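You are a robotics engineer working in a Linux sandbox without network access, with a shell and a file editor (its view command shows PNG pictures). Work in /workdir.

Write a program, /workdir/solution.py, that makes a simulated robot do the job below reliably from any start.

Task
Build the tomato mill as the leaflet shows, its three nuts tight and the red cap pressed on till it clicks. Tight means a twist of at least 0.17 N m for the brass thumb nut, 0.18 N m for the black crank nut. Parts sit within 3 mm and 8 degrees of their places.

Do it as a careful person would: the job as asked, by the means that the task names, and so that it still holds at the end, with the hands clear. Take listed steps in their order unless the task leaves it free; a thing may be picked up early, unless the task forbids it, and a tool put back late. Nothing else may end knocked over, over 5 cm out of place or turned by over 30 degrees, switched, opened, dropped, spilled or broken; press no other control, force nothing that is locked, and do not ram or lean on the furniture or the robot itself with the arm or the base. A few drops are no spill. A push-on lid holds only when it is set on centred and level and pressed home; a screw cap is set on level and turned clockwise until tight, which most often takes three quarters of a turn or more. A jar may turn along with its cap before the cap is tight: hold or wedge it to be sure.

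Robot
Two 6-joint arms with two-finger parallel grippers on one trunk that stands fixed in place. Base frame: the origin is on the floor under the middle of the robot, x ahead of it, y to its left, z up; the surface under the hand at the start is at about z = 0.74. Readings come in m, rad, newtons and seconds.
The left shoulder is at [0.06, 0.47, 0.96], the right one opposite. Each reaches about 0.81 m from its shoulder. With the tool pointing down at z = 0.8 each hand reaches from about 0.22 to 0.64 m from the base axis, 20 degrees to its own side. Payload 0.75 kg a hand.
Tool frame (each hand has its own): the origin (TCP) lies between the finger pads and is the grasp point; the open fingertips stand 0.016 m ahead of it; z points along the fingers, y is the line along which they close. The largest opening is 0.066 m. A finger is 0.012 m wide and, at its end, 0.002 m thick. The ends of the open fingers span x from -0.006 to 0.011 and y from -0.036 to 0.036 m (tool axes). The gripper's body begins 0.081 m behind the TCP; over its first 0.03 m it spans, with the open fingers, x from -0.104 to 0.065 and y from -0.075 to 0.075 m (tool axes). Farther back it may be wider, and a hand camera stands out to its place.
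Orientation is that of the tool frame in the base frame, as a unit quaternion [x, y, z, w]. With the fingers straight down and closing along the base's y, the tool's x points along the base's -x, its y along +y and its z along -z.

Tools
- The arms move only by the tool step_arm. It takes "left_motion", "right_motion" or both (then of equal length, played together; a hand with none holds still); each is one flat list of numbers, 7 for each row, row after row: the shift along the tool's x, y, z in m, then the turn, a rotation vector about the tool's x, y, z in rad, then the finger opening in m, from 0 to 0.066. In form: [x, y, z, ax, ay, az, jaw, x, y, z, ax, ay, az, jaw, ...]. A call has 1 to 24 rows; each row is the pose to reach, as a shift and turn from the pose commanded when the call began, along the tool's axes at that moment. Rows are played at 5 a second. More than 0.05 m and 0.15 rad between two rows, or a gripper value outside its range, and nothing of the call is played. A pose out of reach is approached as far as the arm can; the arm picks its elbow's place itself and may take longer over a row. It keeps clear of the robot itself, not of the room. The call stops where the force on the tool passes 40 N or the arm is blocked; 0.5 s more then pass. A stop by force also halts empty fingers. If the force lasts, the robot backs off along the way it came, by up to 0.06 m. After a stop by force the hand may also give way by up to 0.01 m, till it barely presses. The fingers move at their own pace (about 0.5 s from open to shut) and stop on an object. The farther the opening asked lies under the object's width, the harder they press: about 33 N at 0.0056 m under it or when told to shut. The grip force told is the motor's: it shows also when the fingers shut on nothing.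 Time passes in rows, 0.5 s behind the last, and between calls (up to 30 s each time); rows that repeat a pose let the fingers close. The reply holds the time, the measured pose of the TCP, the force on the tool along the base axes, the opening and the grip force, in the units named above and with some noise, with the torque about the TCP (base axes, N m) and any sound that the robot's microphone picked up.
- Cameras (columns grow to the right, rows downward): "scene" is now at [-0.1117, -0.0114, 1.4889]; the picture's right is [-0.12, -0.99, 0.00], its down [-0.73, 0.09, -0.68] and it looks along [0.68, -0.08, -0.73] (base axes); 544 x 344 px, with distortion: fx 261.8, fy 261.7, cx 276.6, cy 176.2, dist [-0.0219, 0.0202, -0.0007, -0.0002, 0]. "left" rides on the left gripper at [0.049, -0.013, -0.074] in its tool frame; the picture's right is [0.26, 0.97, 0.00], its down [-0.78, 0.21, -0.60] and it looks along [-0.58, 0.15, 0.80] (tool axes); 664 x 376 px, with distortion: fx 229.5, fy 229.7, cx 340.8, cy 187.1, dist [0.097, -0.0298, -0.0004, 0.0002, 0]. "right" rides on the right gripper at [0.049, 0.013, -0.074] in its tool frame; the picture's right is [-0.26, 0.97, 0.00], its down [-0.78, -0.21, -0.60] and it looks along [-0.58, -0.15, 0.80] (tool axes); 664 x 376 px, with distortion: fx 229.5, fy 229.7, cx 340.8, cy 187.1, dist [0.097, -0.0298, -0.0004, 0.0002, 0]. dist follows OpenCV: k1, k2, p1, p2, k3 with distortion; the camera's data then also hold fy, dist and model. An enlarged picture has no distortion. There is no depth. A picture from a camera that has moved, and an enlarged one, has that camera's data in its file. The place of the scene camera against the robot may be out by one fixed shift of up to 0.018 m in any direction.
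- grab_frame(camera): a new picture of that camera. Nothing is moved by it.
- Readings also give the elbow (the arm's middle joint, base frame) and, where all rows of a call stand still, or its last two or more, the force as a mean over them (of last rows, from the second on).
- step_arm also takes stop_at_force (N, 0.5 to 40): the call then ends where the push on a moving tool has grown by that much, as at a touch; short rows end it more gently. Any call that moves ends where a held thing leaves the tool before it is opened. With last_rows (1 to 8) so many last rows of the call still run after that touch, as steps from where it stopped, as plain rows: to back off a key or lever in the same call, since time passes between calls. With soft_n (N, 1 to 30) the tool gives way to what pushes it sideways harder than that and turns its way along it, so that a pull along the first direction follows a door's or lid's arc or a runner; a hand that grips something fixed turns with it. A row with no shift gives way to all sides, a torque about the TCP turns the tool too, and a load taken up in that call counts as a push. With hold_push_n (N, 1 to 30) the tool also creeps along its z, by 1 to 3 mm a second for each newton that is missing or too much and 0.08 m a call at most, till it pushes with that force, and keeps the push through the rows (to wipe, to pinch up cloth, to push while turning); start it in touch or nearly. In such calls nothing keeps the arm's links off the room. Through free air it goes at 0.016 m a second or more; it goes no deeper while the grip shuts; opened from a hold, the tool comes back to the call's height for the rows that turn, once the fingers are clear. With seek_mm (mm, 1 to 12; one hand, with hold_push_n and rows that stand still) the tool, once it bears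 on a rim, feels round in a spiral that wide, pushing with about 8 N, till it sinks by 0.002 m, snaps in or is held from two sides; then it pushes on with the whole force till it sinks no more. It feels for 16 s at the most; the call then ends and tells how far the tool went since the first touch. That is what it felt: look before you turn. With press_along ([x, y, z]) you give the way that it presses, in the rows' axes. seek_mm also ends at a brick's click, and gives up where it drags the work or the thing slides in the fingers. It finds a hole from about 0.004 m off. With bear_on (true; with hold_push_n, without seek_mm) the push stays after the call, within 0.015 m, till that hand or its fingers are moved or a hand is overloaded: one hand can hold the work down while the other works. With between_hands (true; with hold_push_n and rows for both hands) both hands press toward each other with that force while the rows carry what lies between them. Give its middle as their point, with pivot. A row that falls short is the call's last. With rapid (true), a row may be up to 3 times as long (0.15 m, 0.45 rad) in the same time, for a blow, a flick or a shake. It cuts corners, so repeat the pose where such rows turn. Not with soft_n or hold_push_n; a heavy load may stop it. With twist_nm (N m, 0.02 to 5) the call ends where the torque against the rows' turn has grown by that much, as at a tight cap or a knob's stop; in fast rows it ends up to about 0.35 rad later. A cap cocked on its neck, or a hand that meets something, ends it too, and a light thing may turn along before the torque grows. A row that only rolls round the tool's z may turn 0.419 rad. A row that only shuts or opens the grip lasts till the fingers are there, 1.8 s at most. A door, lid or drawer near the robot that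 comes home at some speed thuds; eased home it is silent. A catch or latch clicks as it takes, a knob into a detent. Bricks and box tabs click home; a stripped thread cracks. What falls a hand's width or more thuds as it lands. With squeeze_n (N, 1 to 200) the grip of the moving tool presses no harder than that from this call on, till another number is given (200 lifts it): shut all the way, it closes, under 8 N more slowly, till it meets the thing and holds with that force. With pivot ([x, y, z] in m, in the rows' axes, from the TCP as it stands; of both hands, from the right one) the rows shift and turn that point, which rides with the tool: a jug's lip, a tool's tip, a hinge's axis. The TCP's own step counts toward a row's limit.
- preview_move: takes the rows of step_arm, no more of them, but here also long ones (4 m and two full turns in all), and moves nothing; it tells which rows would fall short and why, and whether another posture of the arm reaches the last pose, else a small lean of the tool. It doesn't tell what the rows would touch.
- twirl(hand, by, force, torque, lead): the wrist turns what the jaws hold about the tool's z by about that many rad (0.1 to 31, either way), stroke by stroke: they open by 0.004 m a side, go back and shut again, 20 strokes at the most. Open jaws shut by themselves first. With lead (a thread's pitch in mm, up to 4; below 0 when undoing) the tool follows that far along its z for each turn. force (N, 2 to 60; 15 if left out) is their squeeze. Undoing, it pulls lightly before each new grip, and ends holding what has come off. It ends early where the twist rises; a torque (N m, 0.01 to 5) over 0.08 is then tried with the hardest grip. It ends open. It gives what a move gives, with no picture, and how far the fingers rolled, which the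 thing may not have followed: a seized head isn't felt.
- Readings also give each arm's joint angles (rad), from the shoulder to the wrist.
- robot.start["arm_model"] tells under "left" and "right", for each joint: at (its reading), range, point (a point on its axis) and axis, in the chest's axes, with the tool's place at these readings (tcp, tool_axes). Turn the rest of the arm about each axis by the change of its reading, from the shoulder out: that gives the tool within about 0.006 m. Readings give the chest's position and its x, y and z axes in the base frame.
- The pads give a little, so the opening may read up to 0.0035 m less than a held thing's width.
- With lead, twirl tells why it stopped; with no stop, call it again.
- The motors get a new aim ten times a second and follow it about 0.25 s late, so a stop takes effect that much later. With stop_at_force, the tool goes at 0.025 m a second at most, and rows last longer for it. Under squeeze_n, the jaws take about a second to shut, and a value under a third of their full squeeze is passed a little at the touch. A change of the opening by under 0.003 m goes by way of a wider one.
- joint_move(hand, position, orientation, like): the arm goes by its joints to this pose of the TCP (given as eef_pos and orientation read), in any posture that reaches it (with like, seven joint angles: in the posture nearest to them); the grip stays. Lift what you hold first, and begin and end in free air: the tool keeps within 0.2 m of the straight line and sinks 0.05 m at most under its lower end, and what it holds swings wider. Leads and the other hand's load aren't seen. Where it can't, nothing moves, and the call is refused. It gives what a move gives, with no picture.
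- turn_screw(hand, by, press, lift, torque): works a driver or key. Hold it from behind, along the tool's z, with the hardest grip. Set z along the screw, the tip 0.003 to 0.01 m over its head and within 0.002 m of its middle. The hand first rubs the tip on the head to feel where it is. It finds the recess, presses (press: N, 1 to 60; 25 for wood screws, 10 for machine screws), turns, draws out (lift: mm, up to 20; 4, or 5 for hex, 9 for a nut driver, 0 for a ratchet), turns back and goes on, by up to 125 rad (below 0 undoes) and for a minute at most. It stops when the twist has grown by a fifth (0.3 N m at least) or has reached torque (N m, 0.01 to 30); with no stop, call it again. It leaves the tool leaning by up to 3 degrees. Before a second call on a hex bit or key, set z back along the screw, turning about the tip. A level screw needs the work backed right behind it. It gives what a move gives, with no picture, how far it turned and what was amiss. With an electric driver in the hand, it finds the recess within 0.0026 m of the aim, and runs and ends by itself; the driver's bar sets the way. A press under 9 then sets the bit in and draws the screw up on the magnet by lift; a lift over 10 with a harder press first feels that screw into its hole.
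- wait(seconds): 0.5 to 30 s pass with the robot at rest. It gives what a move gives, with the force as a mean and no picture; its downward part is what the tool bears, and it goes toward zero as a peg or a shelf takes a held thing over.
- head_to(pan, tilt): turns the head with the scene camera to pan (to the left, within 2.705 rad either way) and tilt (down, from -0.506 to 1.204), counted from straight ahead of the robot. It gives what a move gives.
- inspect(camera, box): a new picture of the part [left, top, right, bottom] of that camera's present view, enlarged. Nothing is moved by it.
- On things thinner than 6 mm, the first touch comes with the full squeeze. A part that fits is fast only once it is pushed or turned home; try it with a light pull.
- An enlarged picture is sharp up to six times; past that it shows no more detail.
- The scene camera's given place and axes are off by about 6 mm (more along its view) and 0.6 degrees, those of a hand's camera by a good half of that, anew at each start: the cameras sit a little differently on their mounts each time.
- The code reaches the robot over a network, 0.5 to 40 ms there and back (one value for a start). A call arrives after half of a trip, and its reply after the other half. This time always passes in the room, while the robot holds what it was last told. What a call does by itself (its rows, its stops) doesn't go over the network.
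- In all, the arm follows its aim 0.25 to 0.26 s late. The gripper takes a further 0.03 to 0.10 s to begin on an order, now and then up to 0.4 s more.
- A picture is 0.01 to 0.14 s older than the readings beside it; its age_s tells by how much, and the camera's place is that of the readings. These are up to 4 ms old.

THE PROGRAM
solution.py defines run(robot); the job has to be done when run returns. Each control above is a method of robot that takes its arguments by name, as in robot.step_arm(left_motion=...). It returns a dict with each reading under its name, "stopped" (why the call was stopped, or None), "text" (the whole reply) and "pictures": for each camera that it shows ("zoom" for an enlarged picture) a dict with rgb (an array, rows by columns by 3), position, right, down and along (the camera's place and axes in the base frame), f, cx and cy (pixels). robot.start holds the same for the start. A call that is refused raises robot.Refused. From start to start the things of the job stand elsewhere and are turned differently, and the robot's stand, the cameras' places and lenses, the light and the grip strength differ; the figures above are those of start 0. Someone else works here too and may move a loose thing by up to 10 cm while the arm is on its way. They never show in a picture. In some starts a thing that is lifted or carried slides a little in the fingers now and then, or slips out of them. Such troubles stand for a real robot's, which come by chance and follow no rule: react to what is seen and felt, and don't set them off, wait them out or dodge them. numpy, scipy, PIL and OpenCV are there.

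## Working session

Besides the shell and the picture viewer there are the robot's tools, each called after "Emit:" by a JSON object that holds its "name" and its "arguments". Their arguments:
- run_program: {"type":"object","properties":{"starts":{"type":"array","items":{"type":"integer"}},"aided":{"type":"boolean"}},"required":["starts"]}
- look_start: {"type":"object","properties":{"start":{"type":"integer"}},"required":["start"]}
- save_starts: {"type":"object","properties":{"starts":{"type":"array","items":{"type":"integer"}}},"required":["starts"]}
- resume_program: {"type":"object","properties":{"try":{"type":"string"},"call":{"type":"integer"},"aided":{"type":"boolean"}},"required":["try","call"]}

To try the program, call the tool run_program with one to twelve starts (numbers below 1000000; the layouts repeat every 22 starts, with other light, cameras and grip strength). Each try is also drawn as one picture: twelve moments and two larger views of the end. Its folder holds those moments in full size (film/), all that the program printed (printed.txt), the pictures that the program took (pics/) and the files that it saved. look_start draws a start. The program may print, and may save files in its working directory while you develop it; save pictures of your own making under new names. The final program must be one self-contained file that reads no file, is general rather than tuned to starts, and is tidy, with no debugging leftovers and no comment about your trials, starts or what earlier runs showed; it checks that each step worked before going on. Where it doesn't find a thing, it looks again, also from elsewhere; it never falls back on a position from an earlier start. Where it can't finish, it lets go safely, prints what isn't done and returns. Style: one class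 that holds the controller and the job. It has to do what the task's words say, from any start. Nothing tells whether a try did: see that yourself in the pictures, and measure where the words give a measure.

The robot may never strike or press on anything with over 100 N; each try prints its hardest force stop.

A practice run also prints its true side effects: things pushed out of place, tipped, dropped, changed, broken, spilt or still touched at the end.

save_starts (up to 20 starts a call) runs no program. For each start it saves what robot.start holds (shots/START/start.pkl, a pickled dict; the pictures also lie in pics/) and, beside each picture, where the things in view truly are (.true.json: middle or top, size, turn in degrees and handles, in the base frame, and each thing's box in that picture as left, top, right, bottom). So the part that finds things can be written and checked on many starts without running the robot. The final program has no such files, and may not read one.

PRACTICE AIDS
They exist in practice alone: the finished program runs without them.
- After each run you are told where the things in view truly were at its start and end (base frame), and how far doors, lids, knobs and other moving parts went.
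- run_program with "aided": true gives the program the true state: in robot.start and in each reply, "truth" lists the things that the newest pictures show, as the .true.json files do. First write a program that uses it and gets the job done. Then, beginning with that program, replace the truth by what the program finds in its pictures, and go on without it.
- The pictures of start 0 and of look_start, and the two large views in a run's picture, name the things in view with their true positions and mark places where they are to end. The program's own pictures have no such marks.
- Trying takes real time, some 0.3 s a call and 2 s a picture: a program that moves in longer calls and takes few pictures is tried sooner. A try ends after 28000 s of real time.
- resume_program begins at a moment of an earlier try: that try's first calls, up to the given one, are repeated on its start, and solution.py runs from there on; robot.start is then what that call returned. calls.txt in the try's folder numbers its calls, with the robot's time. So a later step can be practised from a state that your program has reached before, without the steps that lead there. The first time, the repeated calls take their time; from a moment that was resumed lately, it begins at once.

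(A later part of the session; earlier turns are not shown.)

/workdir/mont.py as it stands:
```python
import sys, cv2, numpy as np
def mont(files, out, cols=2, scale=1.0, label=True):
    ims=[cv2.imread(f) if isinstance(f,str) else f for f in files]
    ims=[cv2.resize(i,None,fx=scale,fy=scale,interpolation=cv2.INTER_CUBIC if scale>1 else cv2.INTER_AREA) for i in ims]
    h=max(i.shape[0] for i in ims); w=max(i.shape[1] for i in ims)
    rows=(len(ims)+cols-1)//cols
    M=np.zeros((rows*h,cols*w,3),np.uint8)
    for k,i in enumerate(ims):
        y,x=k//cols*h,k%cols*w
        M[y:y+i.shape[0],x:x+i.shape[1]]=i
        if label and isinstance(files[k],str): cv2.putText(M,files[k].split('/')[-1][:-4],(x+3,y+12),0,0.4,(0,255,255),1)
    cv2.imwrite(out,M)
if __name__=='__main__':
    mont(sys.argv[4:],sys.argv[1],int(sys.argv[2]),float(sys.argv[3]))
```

View /workdir/v/a.png

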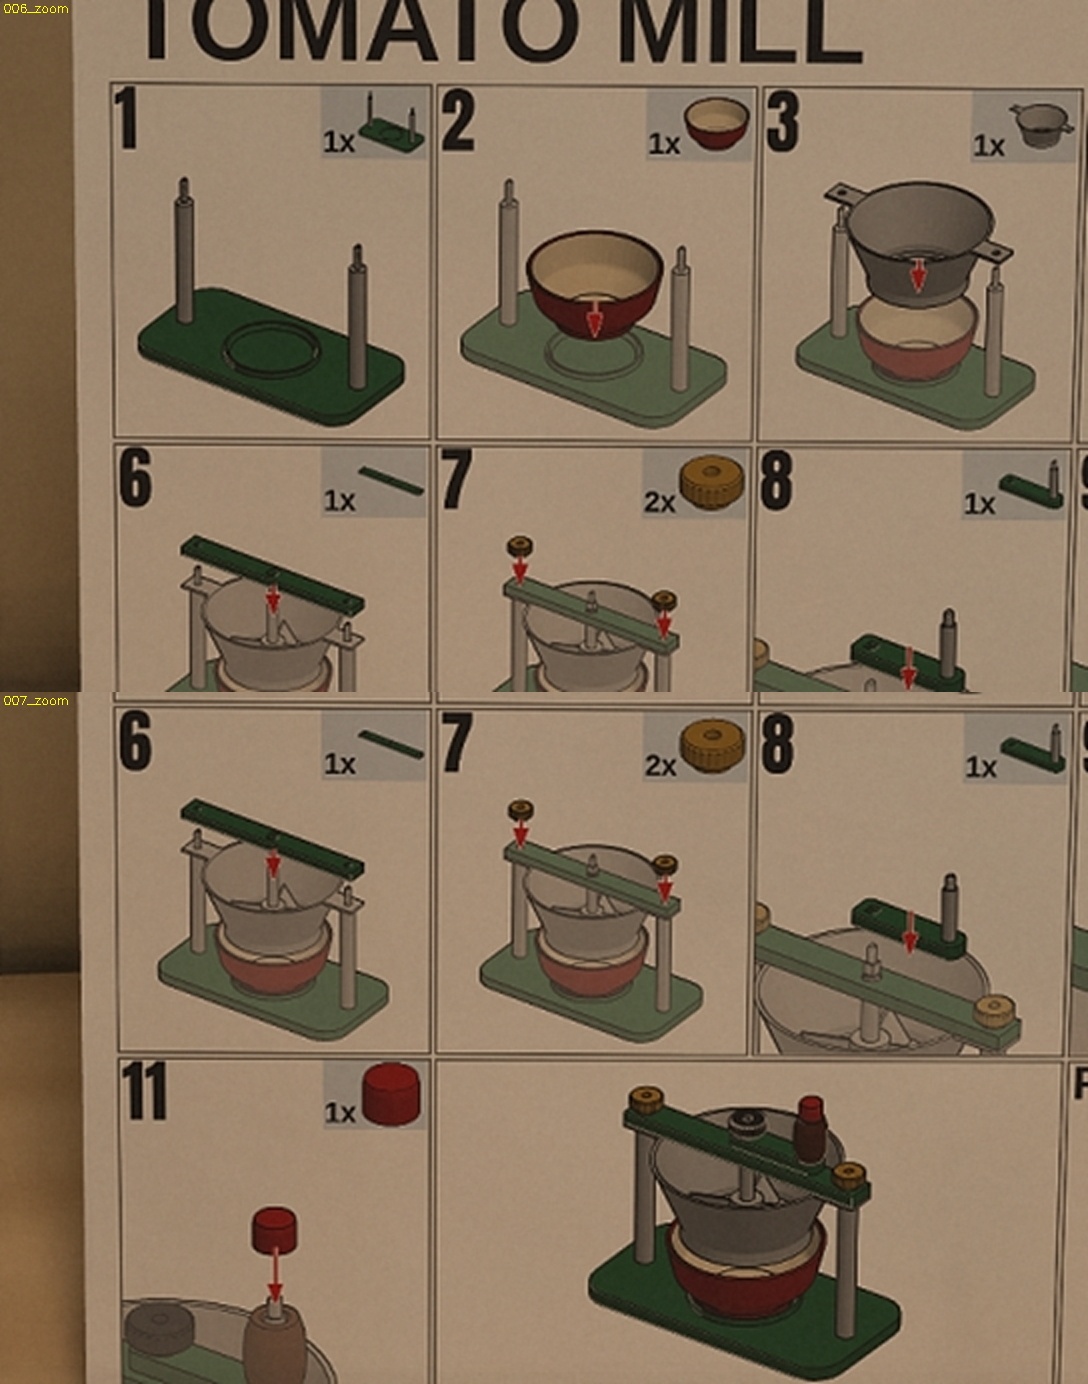

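View /workdir/v/b.png

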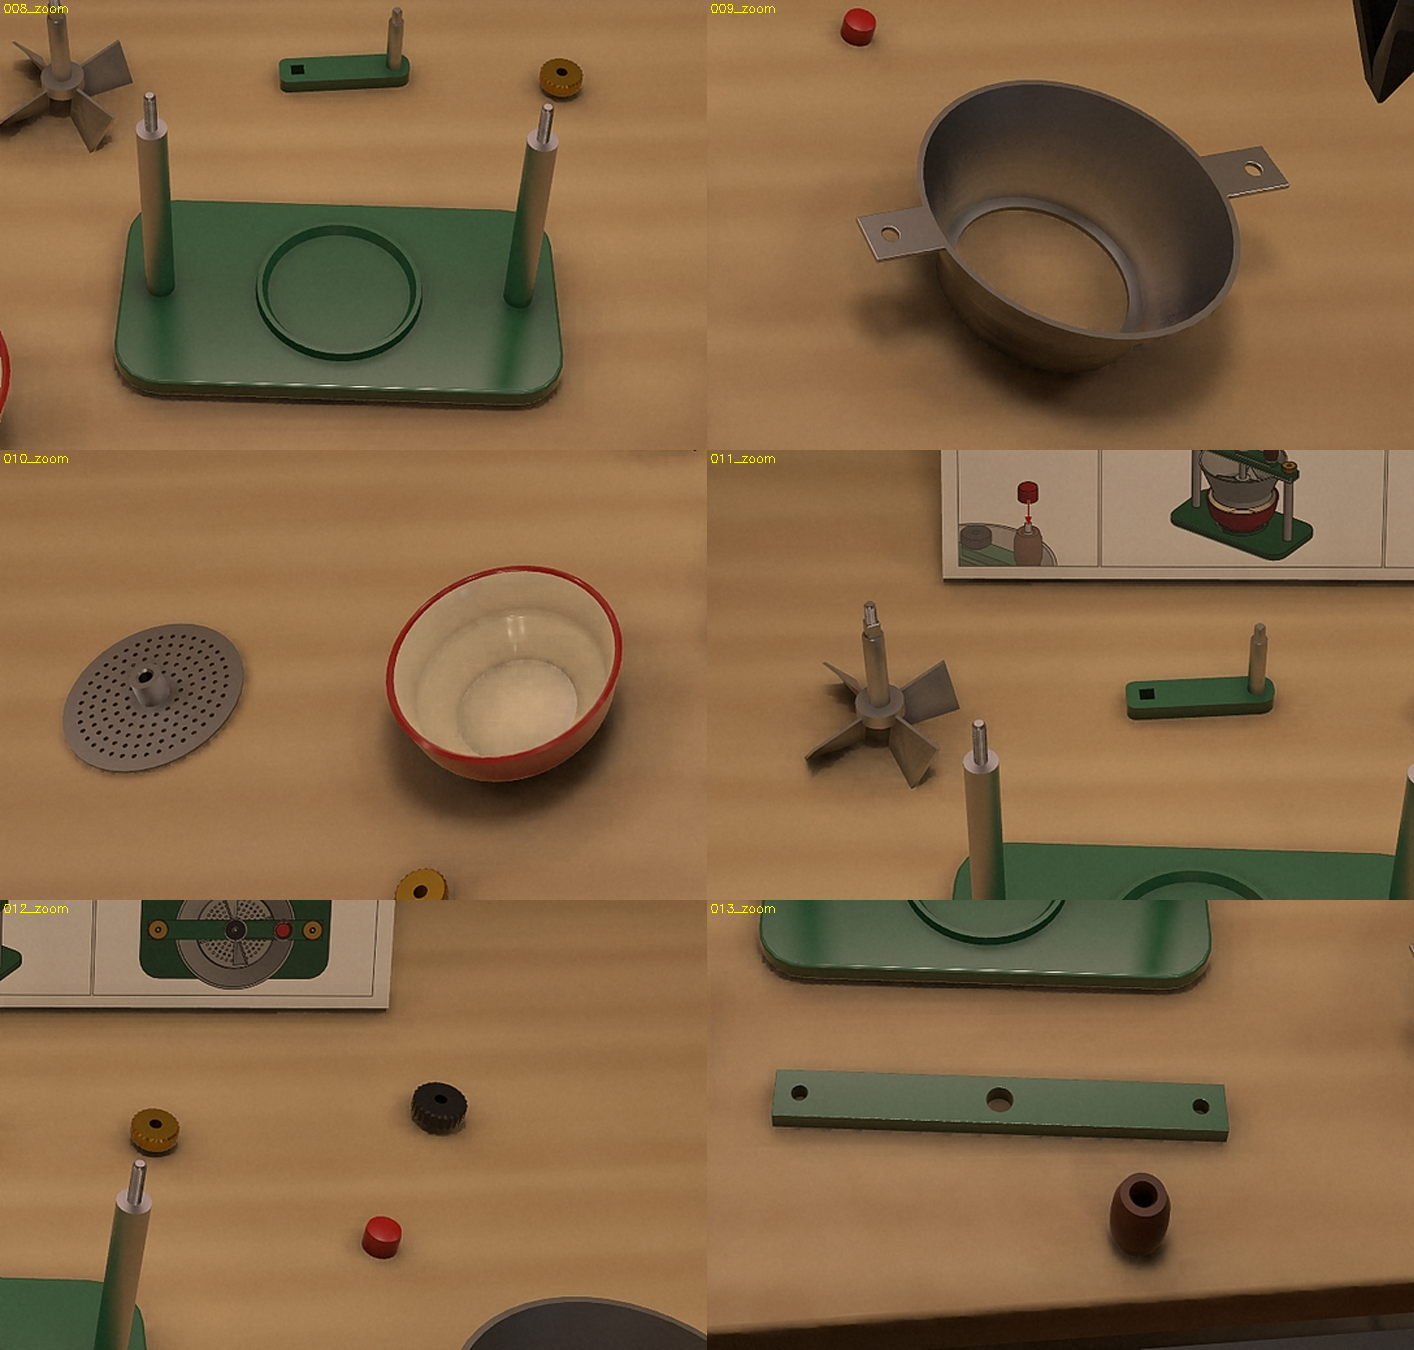

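```bash
cd /workdir && cat > solution.py <<'EOF'
import numpy as np
from scipy.spatial.transform import Rotation as Ro
def run(robot):
    r = robot.joint_move(hand='left', position=[0.25,0.42,1.05], orientation=[0,1,0,0])
    r = robot.joint_move(hand='right', position=[0.25,-0.42,1.05], orientation=[0,1,0,0])
    r = robot.head_to(pan=-0.08, tilt=0.72)
    def zoom(cam,P,w):
        p=robot.grab_frame(camera=cam)['pictures'][cam]
        d=np.array(P)-p['position']; z=d@p['along']
        u,v=p['cx']+p['f']*(d@p['right'])/z, p['cy']+p['f']*(d@p['down'])/z
        H,W=p['rgb'].shape[:2]
        h=w*H/W
        return robot.inspect(camera=cam, box=[max(0,int(u-w)),max(0,int(v-h)),min(W,int(u+w)),min(H,int(v+h))])
    zoom('scene',[0.78,-0.21,0.93],28)
    zoom('scene',[0.78,-0.21,0.82],28)
    # hand camera facing leaflet
    R=Ro.from_euler('y',-np.radians(45))*Ro.from_quat([0,1,0,0])
    R=Ro.from_euler('z',np.radians(0))*R
    r=robot.joint_move(hand='right', position=[0.5,-0.2,1.02], orientation=R.as_quat().tolist())
    print(r['text'])
    for y in (-0.05,-0.17,-0.29):
        for z in (0.96,0.88,0.80):
            try: zoom('right',[0.78,y,z],60)
            except robot.Refused as e: print(e)
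EOF
```

```text
(no output)
```

Emit:
{"name": "run_program", "arguments": {"starts": [0]}}

```text
start 0: the program ran to its end; ended at 7 s after 26 calls; force stops 0; side effects: none; picture: runs/004_start0/film.png
truly, at the start (base frame, m): tomato mill stand middle [0.459, -0.091, 0.819], turned -96.0 degrees; sauce bowl middle [0.392, 0.136, 0.766], turned -88.0 degrees; mill hopper middle [0.367, -0.386, 0.773], turned -83.0 degrees; sieve disc middle [0.417, 0.336, 0.75], turned 123.0 degrees; mill rotor middle [0.618, 0.056, 0.786], turned -159.0 degrees; mill bridge middle [0.332, -0.085, 0.745], turned -96.0 degrees; mill crank middle [0.628, -0.112, 0.767], turned -90.0 degrees; wooden grip middle [0.267, -0.139, 0.758], turned -94.0 degrees; brass thumb nut middle [0.287, 0.172, 0.746], turned 144.0 degrees; brass thumb nut middle [0.612, -0.241, 0.746], turned -87.0 degrees; black crank nut middle [0.619, -0.397, 0.747], turned 97.0 degrees; red grip cap middle [0.532, -0.341, 0.747], turned 61.0 degrees
truly, at the end (base frame, m): tomato mill stand middle [0.459, -0.091, 0.819], turned -96.0 degrees; sauce bowl middle [0.392, 0.136, 0.766], turned -88.0 degrees; mill hopper middle [0.367, -0.386, 0.773], turned -83.0 degrees; sieve disc middle [0.417, 0.336, 0.75], turned 123.0 degrees; mill rotor middle [0.618, 0.056, 0.786], turned -159.0 degrees; mill bridge middle [0.332, -0.085, 0.745], turned -96.0 degrees; mill crank middle [0.628, -0.112, 0.767], turned -90.0 degrees; wooden grip middle [0.267, -0.139, 0.758], turned -94.0 degrees; brass thumb nut middle [0.287, 0.172, 0.746], turned 144.0 degrees; brass thumb nut middle [0.612, -0.241, 0.746], turned -87.0 degrees; black crank nut middle [0.619, -0.397, 0.747],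 turned 97.0 degrees; red grip cap middle [0.532, -0.341, 0.747], turned 61.0 degrees; tomato mill leaflet middle [0.813, -0.192, 0.873], turned -94.0 degrees
clock: 6.4
left_eef_pos: [0.25, 0.4194, 1.0474]
left_orientation: [0.001, 1.0, 0.003, -0.007]
left_contact_force: [2.9, -1.2, 1.0]
left_ft_torque: [0.05, 0.02, 0.05]
left_opening: 0.066
left_grip_force: 0.1
left_joint angles: [0.262, -0.531, 0.0, 2.107, -0.002, 1.58, 0.258]
left_elbow: [-0.0371, 0.496, 1.2492]
right_eef_pos: [0.4961, -0.2047, 1.0084]
right_orientation: [-0.003, 0.929, -0.011, 0.37]
right_contact_force: [-4.0, -3.4, 0.1]
right_ft_torque: [-0.01, 0.05, -0.01]
right_opening: 0.066
right_grip_force: 0.1
right_joint angles: [0.733, 0.192, 0.0, 1.682, -0.716, 0.805, 1.112]
right_elbow: [0.1459, -0.393, 1.243]
chest position: [0.0, -0.0001, 0.96]
chest axes: [[1.0, 0.0001, 0.0], [-0.0001, 1.0, 0.0], [0.0, 0.0, 1.0]]
head pan, tilt: [-0.079, 0.723]
```

```bash
cd /workdir && P=runs/004_start0/pics; ls $P | grep png | tr '\n' ' '; python3 mont.py v/a.png 1 1.8 $P/005_zoom.png $P/007_zoom.png; python3 mont.py v/b.png 3 0.8 $P/009_right.png $P/01[0-9]_zoom.png $P/02*_zoom.png
```

```text
000_left.png 000_right.png 000_scene.png 004_scene.png 005_zoom.png 006_scene.png 007_zoom.png 009_right.png 010_zoom.png 011_right.png 012_zoom.png 013_right.png 014_zoom.png 015_right.png 016_zoom.png 017_right.png 018_zoom.png 019_right.png 020_zoom.png 021_right.png 022_zoom.png 023_right.png 024_zoom.png 025_right.png 026_zoom.png 
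```

View /workdir/v/a.png

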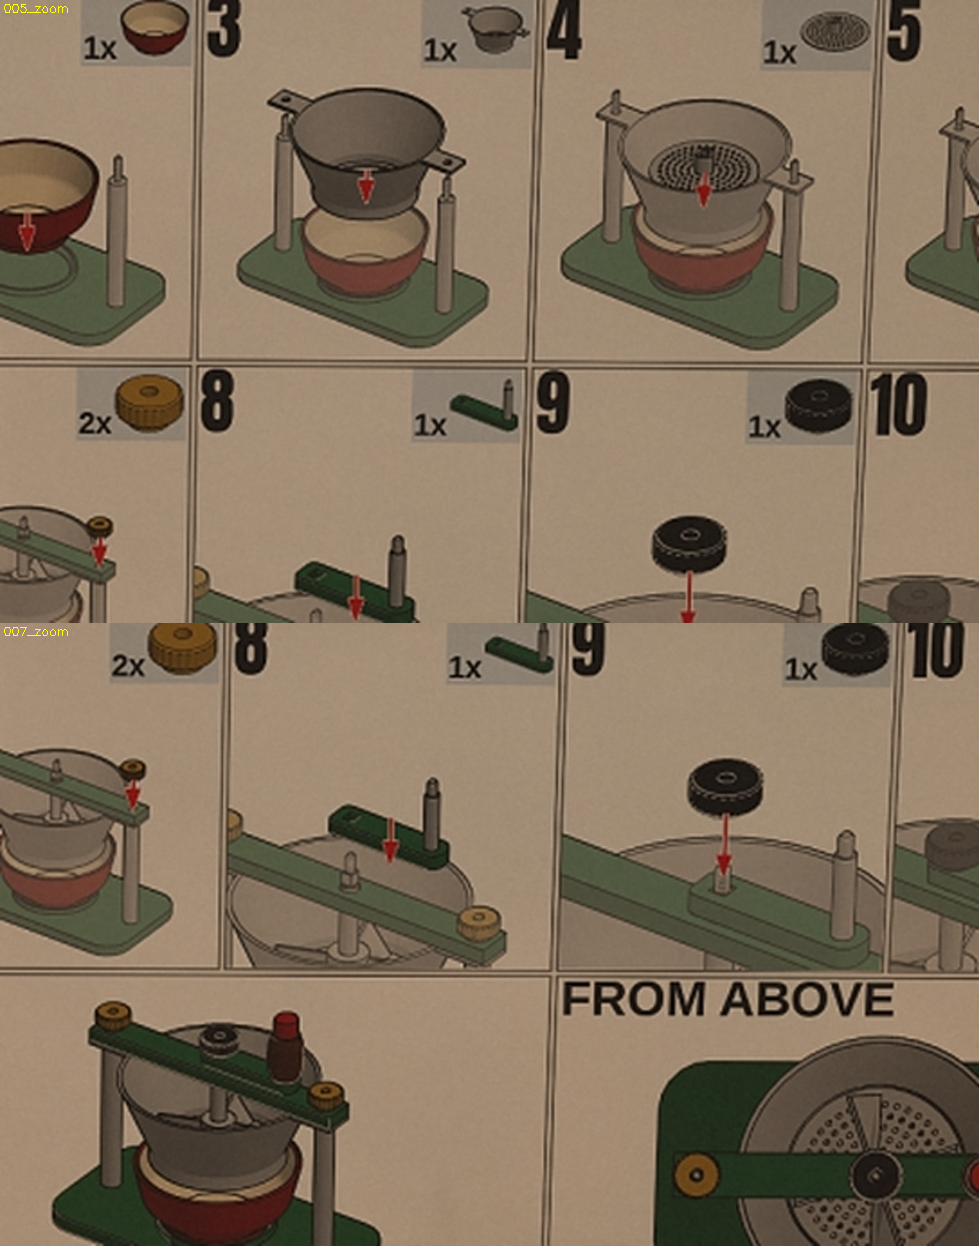

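View /workdir/v/b.png

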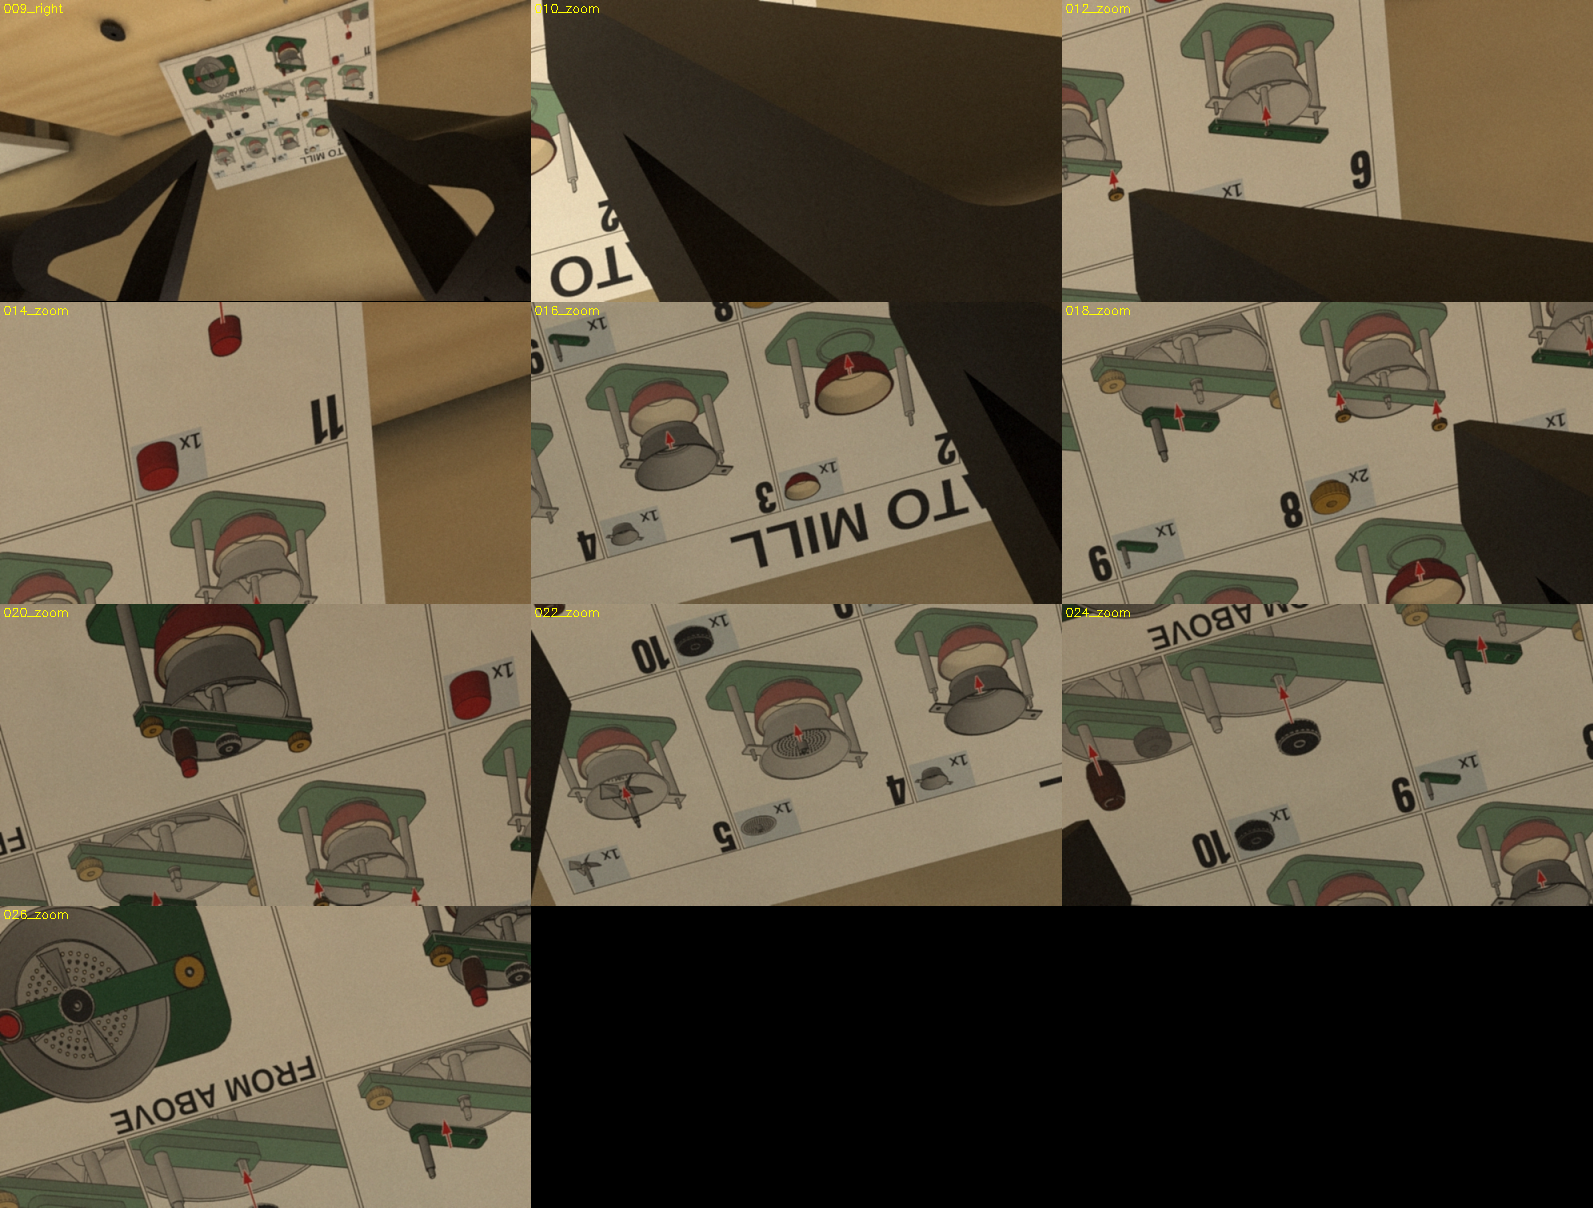

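```bash
cd /workdir && cat > solution.py <<'EOF'
import numpy as np, time, os
from scipy.spatial.transform import Rotation as Ro
def run(robot):
    print(os.getcwd(), os.listdir('.'), os.path.exists('/workdir/mont.py'), os.cpu_count())
    r = robot.joint_move(hand='left', position=[0.25,0.42,1.05], orientation=[0,1,0,0])
    r = robot.joint_move(hand='right', position=[0.42,-0.25,0.95], orientation=[0,1,0,0])
    cmd=np.array([0.42,-0.25,0.95]); R=Ro.from_quat([0,1,0,0])
    def show(r,tag,t0):
        e=np.array(r['right_eef_pos'])-cmd
        print(tag,'t',r['clock'],'real %.2f'%(time.time()-t0),'cmd',np.round((cmd-[0.42,-0.25,0.95])*1000,1),'err',np.round(e*1000,1),'rot',np.round(np.degrees((Ro.from_quat(r['right_orientation'])*R.inv()).as_rotvec()),1),'F',r['right_contact_force'],r['right_joint angles'],list(r['pictures']),r['stopped'])
    show(r,'jm',time.time())
    def step(ds,tag,**k):
        nonlocal cmd
        rows=[]
        for d in ds: rows+=list(R.inv().apply(d))+[0,0,0,0.066]
        t0=time.time()
        r=robot.step_arm(right_motion=[float(x) for x in rows],**k); cmd=cmd+ds[-1]
        show(r,tag,t0); return r
    r=step([np.zeros(3)],'still'); print(r['text'])
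    for i in range(3):
        t0=time.time(); show(robot.wait(seconds=1),'wait',t0)
    for ax in range(3):
        for s in [1]*8+[-1]*12+[1]*4:
            step([np.eye(3)[ax]*0.001*s],'ax%d'%ax)
    t0=time.time(); robot.grab_frame(camera='right'); print('grab',time.time()-t0)
    t0=time.time(); robot.inspect(camera='right',box=[200,100,400,220]); print('inspect',time.time()-t0)
    t0=time.time(); robot.inspect(camera='scene',box=[200,100,400,220]); print('inspect',time.time()-t0)
    step([np.array([0,0,0.001*i]) for i in range(24)],'long')
    r=robot.preview_move(right_motion=[-0.3,0,0,0,0,0,0.066]); print(r)
EOF
```

```text
(no output)
```

Emit:
{"name": "run_program", "arguments": {"starts": [0]}}

```text
start 0: the program ran to its end; ended at 67 s after 83 calls; force stops 0; side effects: none; picture: runs/005_start0/film.png
truly, at the start (base frame, m): tomato mill stand middle [0.459, -0.091, 0.819], turned -96.0 degrees; sauce bowl middle [0.392, 0.136, 0.766], turned -88.0 degrees; mill hopper middle [0.367, -0.386, 0.773], turned -83.0 degrees; sieve disc middle [0.417, 0.336, 0.75], turned 123.0 degrees; mill rotor middle [0.618, 0.056, 0.786], turned -159.0 degrees; mill bridge middle [0.332, -0.085, 0.745], turned -96.0 degrees; mill crank middle [0.628, -0.112, 0.767], turned -90.0 degrees; wooden grip middle [0.267, -0.139, 0.758], turned -94.0 degrees; brass thumb nut middle [0.287, 0.172, 0.746], turned 144.0 degrees; brass thumb nut middle [0.612, -0.241, 0.746], turned -87.0 degrees; black crank nut middle [0.619, -0.397, 0.747], turned 97.0 degrees; red grip cap middle [0.532, -0.341, 0.747], turned 61.0 degrees
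truly, at the end (base frame, m): tomato mill stand middle [0.459, -0.091, 0.819], turned -96.0 degrees; sauce bowl middle [0.392, 0.136, 0.766], turned -88.0 degrees; mill hopper middle [0.367, -0.386, 0.773], turned -83.0 degrees; sieve disc middle [0.417, 0.336, 0.75], turned 123.0 degrees; mill rotor middle [0.618, 0.056, 0.786], turned -159.0 degrees; mill bridge middle [0.332, -0.085, 0.745], turned -96.0 degrees; mill crank middle [0.628, -0.112, 0.767], turned -90.0 degrees; wooden grip middle [0.267, -0.139, 0.758], turned -94.0 degrees; brass thumb nut middle [0.287, 0.172, 0.746], turned 144.0 degrees; brass thumb nut middle [0.612, -0.241, 0.746], turned -87.0 degrees; black crank nut middle [0.619, -0.397, 0.747], turned 97.0 degrees; red grip cap middle [0.532, -0.341, 0.747], turned 61.0 degrees; tomato mill leaflet middle [0.813, -0.192, 0.873], turned -94.0 degrees
[0.5, 0.3, -1.2] [0.548, 0.274, 0.0, 1.6, -0.002, 1.3, 0.548] [] None
ax2 t 53.8 real 0.47 cmd [0. 0. 3.] err [-2.1 -2.1 -9.5] rot [-0.9  1.3  0. ] F [0.6, 0.1, 0.3] [0.548, 0.274, 0.0, 1.6, -0.002, 1.297, 0.548] [] None
ax2 t 54.6 real 0.52 cmd [0. 0. 2.] err [-1.5 -1.6 -8.5] rot [-0.8  1.1  0. ] F [0.7, 0.3, 0.4] [0.548, 0.274, 0.0, 1.6, -0.002, 1.293, 0.548] [] None
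ax2 t 55.3 real 0.51 cmd [0. 0. 1.] err [-0.4 -1.2 -7.6] rot [-0.7  0.9  0. ] F [2.8, 1.5, 0.7] [0.548, 0.274, 0.0, 1.6, -0.002, 1.288, 0.548] [] None
ax2 t 56.0 real 0.61 cmd [0. 0. 0.] err [-0.4 -1.1 -6.7] rot [-0.7  0.8  0. ] F [2.7, 0.7, 1.2] [0.548, 0.274, 0.0, 1.6, -0.002, 1.286, 0.548] [] None
ax2 t 56.8 real 0.57 cmd [ 0.  0. -1.] err [ 0.  -0.9 -5.8] rot [-0.6  0.7  0. ] F [0.6, 1.3, 0.8] [0.548, 0.274, 0.0, 1.6, -0.002, 1.285, 0.548] [] None
ax2 t 57.5 real 0.57 cmd [ 0.  0. -2.] err [-0.1 -0.9 -5.5] rot [-0.6  0.7  0. ] F [2.0, 1.9, 1.9] [0.548, 0.274, 0.0, 1.604, -0.002, 1.279, 0.548] [] None
ax2 t 58.3 real 1.16 cmd [ 0.  0. -3.] err [-0.3 -1.1 -5.2] rot [-0.5  0.7  0. ] F [1.2, -0.2, 1.3] [0.548, 0.274, 0.0, 1.606, -0.002, 1.278, 0.548] [] None
ax2 t 59.0 real 0.60 cmd [ 0.  0. -4.] err [-0.4 -1.2 -4.3] rot [-0.6  0.7  0. ] F [1.2, 0.1, 1.5] [0.548, 0.274, 0.0, 1.606, -0.002, 1.278, 0.548] [] None
ax2 t 59.8 real 0.57 cmd [ 0.  0. -3.] err [-0.5 -1.2 -5.4] rot [-0.6  0.7  0. ] F [1.2, 0.3, 0.4] [0.548, 0.274, 0.0, 1.607, -0.002, 1.278, 0.548] [] None
ax2 t 60.5 real 0.81 cmd [ 0.  0. -2.] err [-0.5 -1.2 -6.5] rot [-0.6  0.7  0. ] F [1.1, 0.8, 1.1] [0.548, 0.274, 0.0, 1.607, -0.002, 1.278, 0.548] [] None
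ax2 t 61.2 real 0.68 cmd [ 0.  0. -1.] err [-0.9 -1.6 -7.5] rot [-0.7  0.9  0. ] F [0.9, 0.5, 0.1] [0.548, 0.274, 0.0, 1.607, -0.002, 1.281, 0.548] [] None
ax2 t 62.0 real 0.62 cmd [0. 0. 0.] err [-1.4 -1.9 -8.5] rot [-0.8  1.   0. ] F [1.5, 0.0, -0.2] [0.548, 0.274, 0.0, 1.607, -0.002, 1.283, 0.548] [] None
grab 1.0886573791503906
inspect 0.6531333923339844
inspect 0.6501946449279785
long t 67.4 real 3.02 cmd [ 0.  0. 23.] err [ -3.   -2.5 -16.4] rot [-1.4  1.9  0. ] F [-0.3, -0.4, -4.0] [0.548, 0.267, 0.0, 1.566, -0.002, 1.353, 0.548] [] None
{'stopped': None, 'text': 'right hand would fall short: row 1 (row 1: the arm is stretched; short by 0.137 m and 0.0 rad; no clear posture reaches the last pose from here)', 'right hand would fall short': 'row 1 (row 1: the arm is stretched; short by 0.137 m and 0.0 rad; no clear posture reaches the last pose from here)', 'pictures': {}}
```

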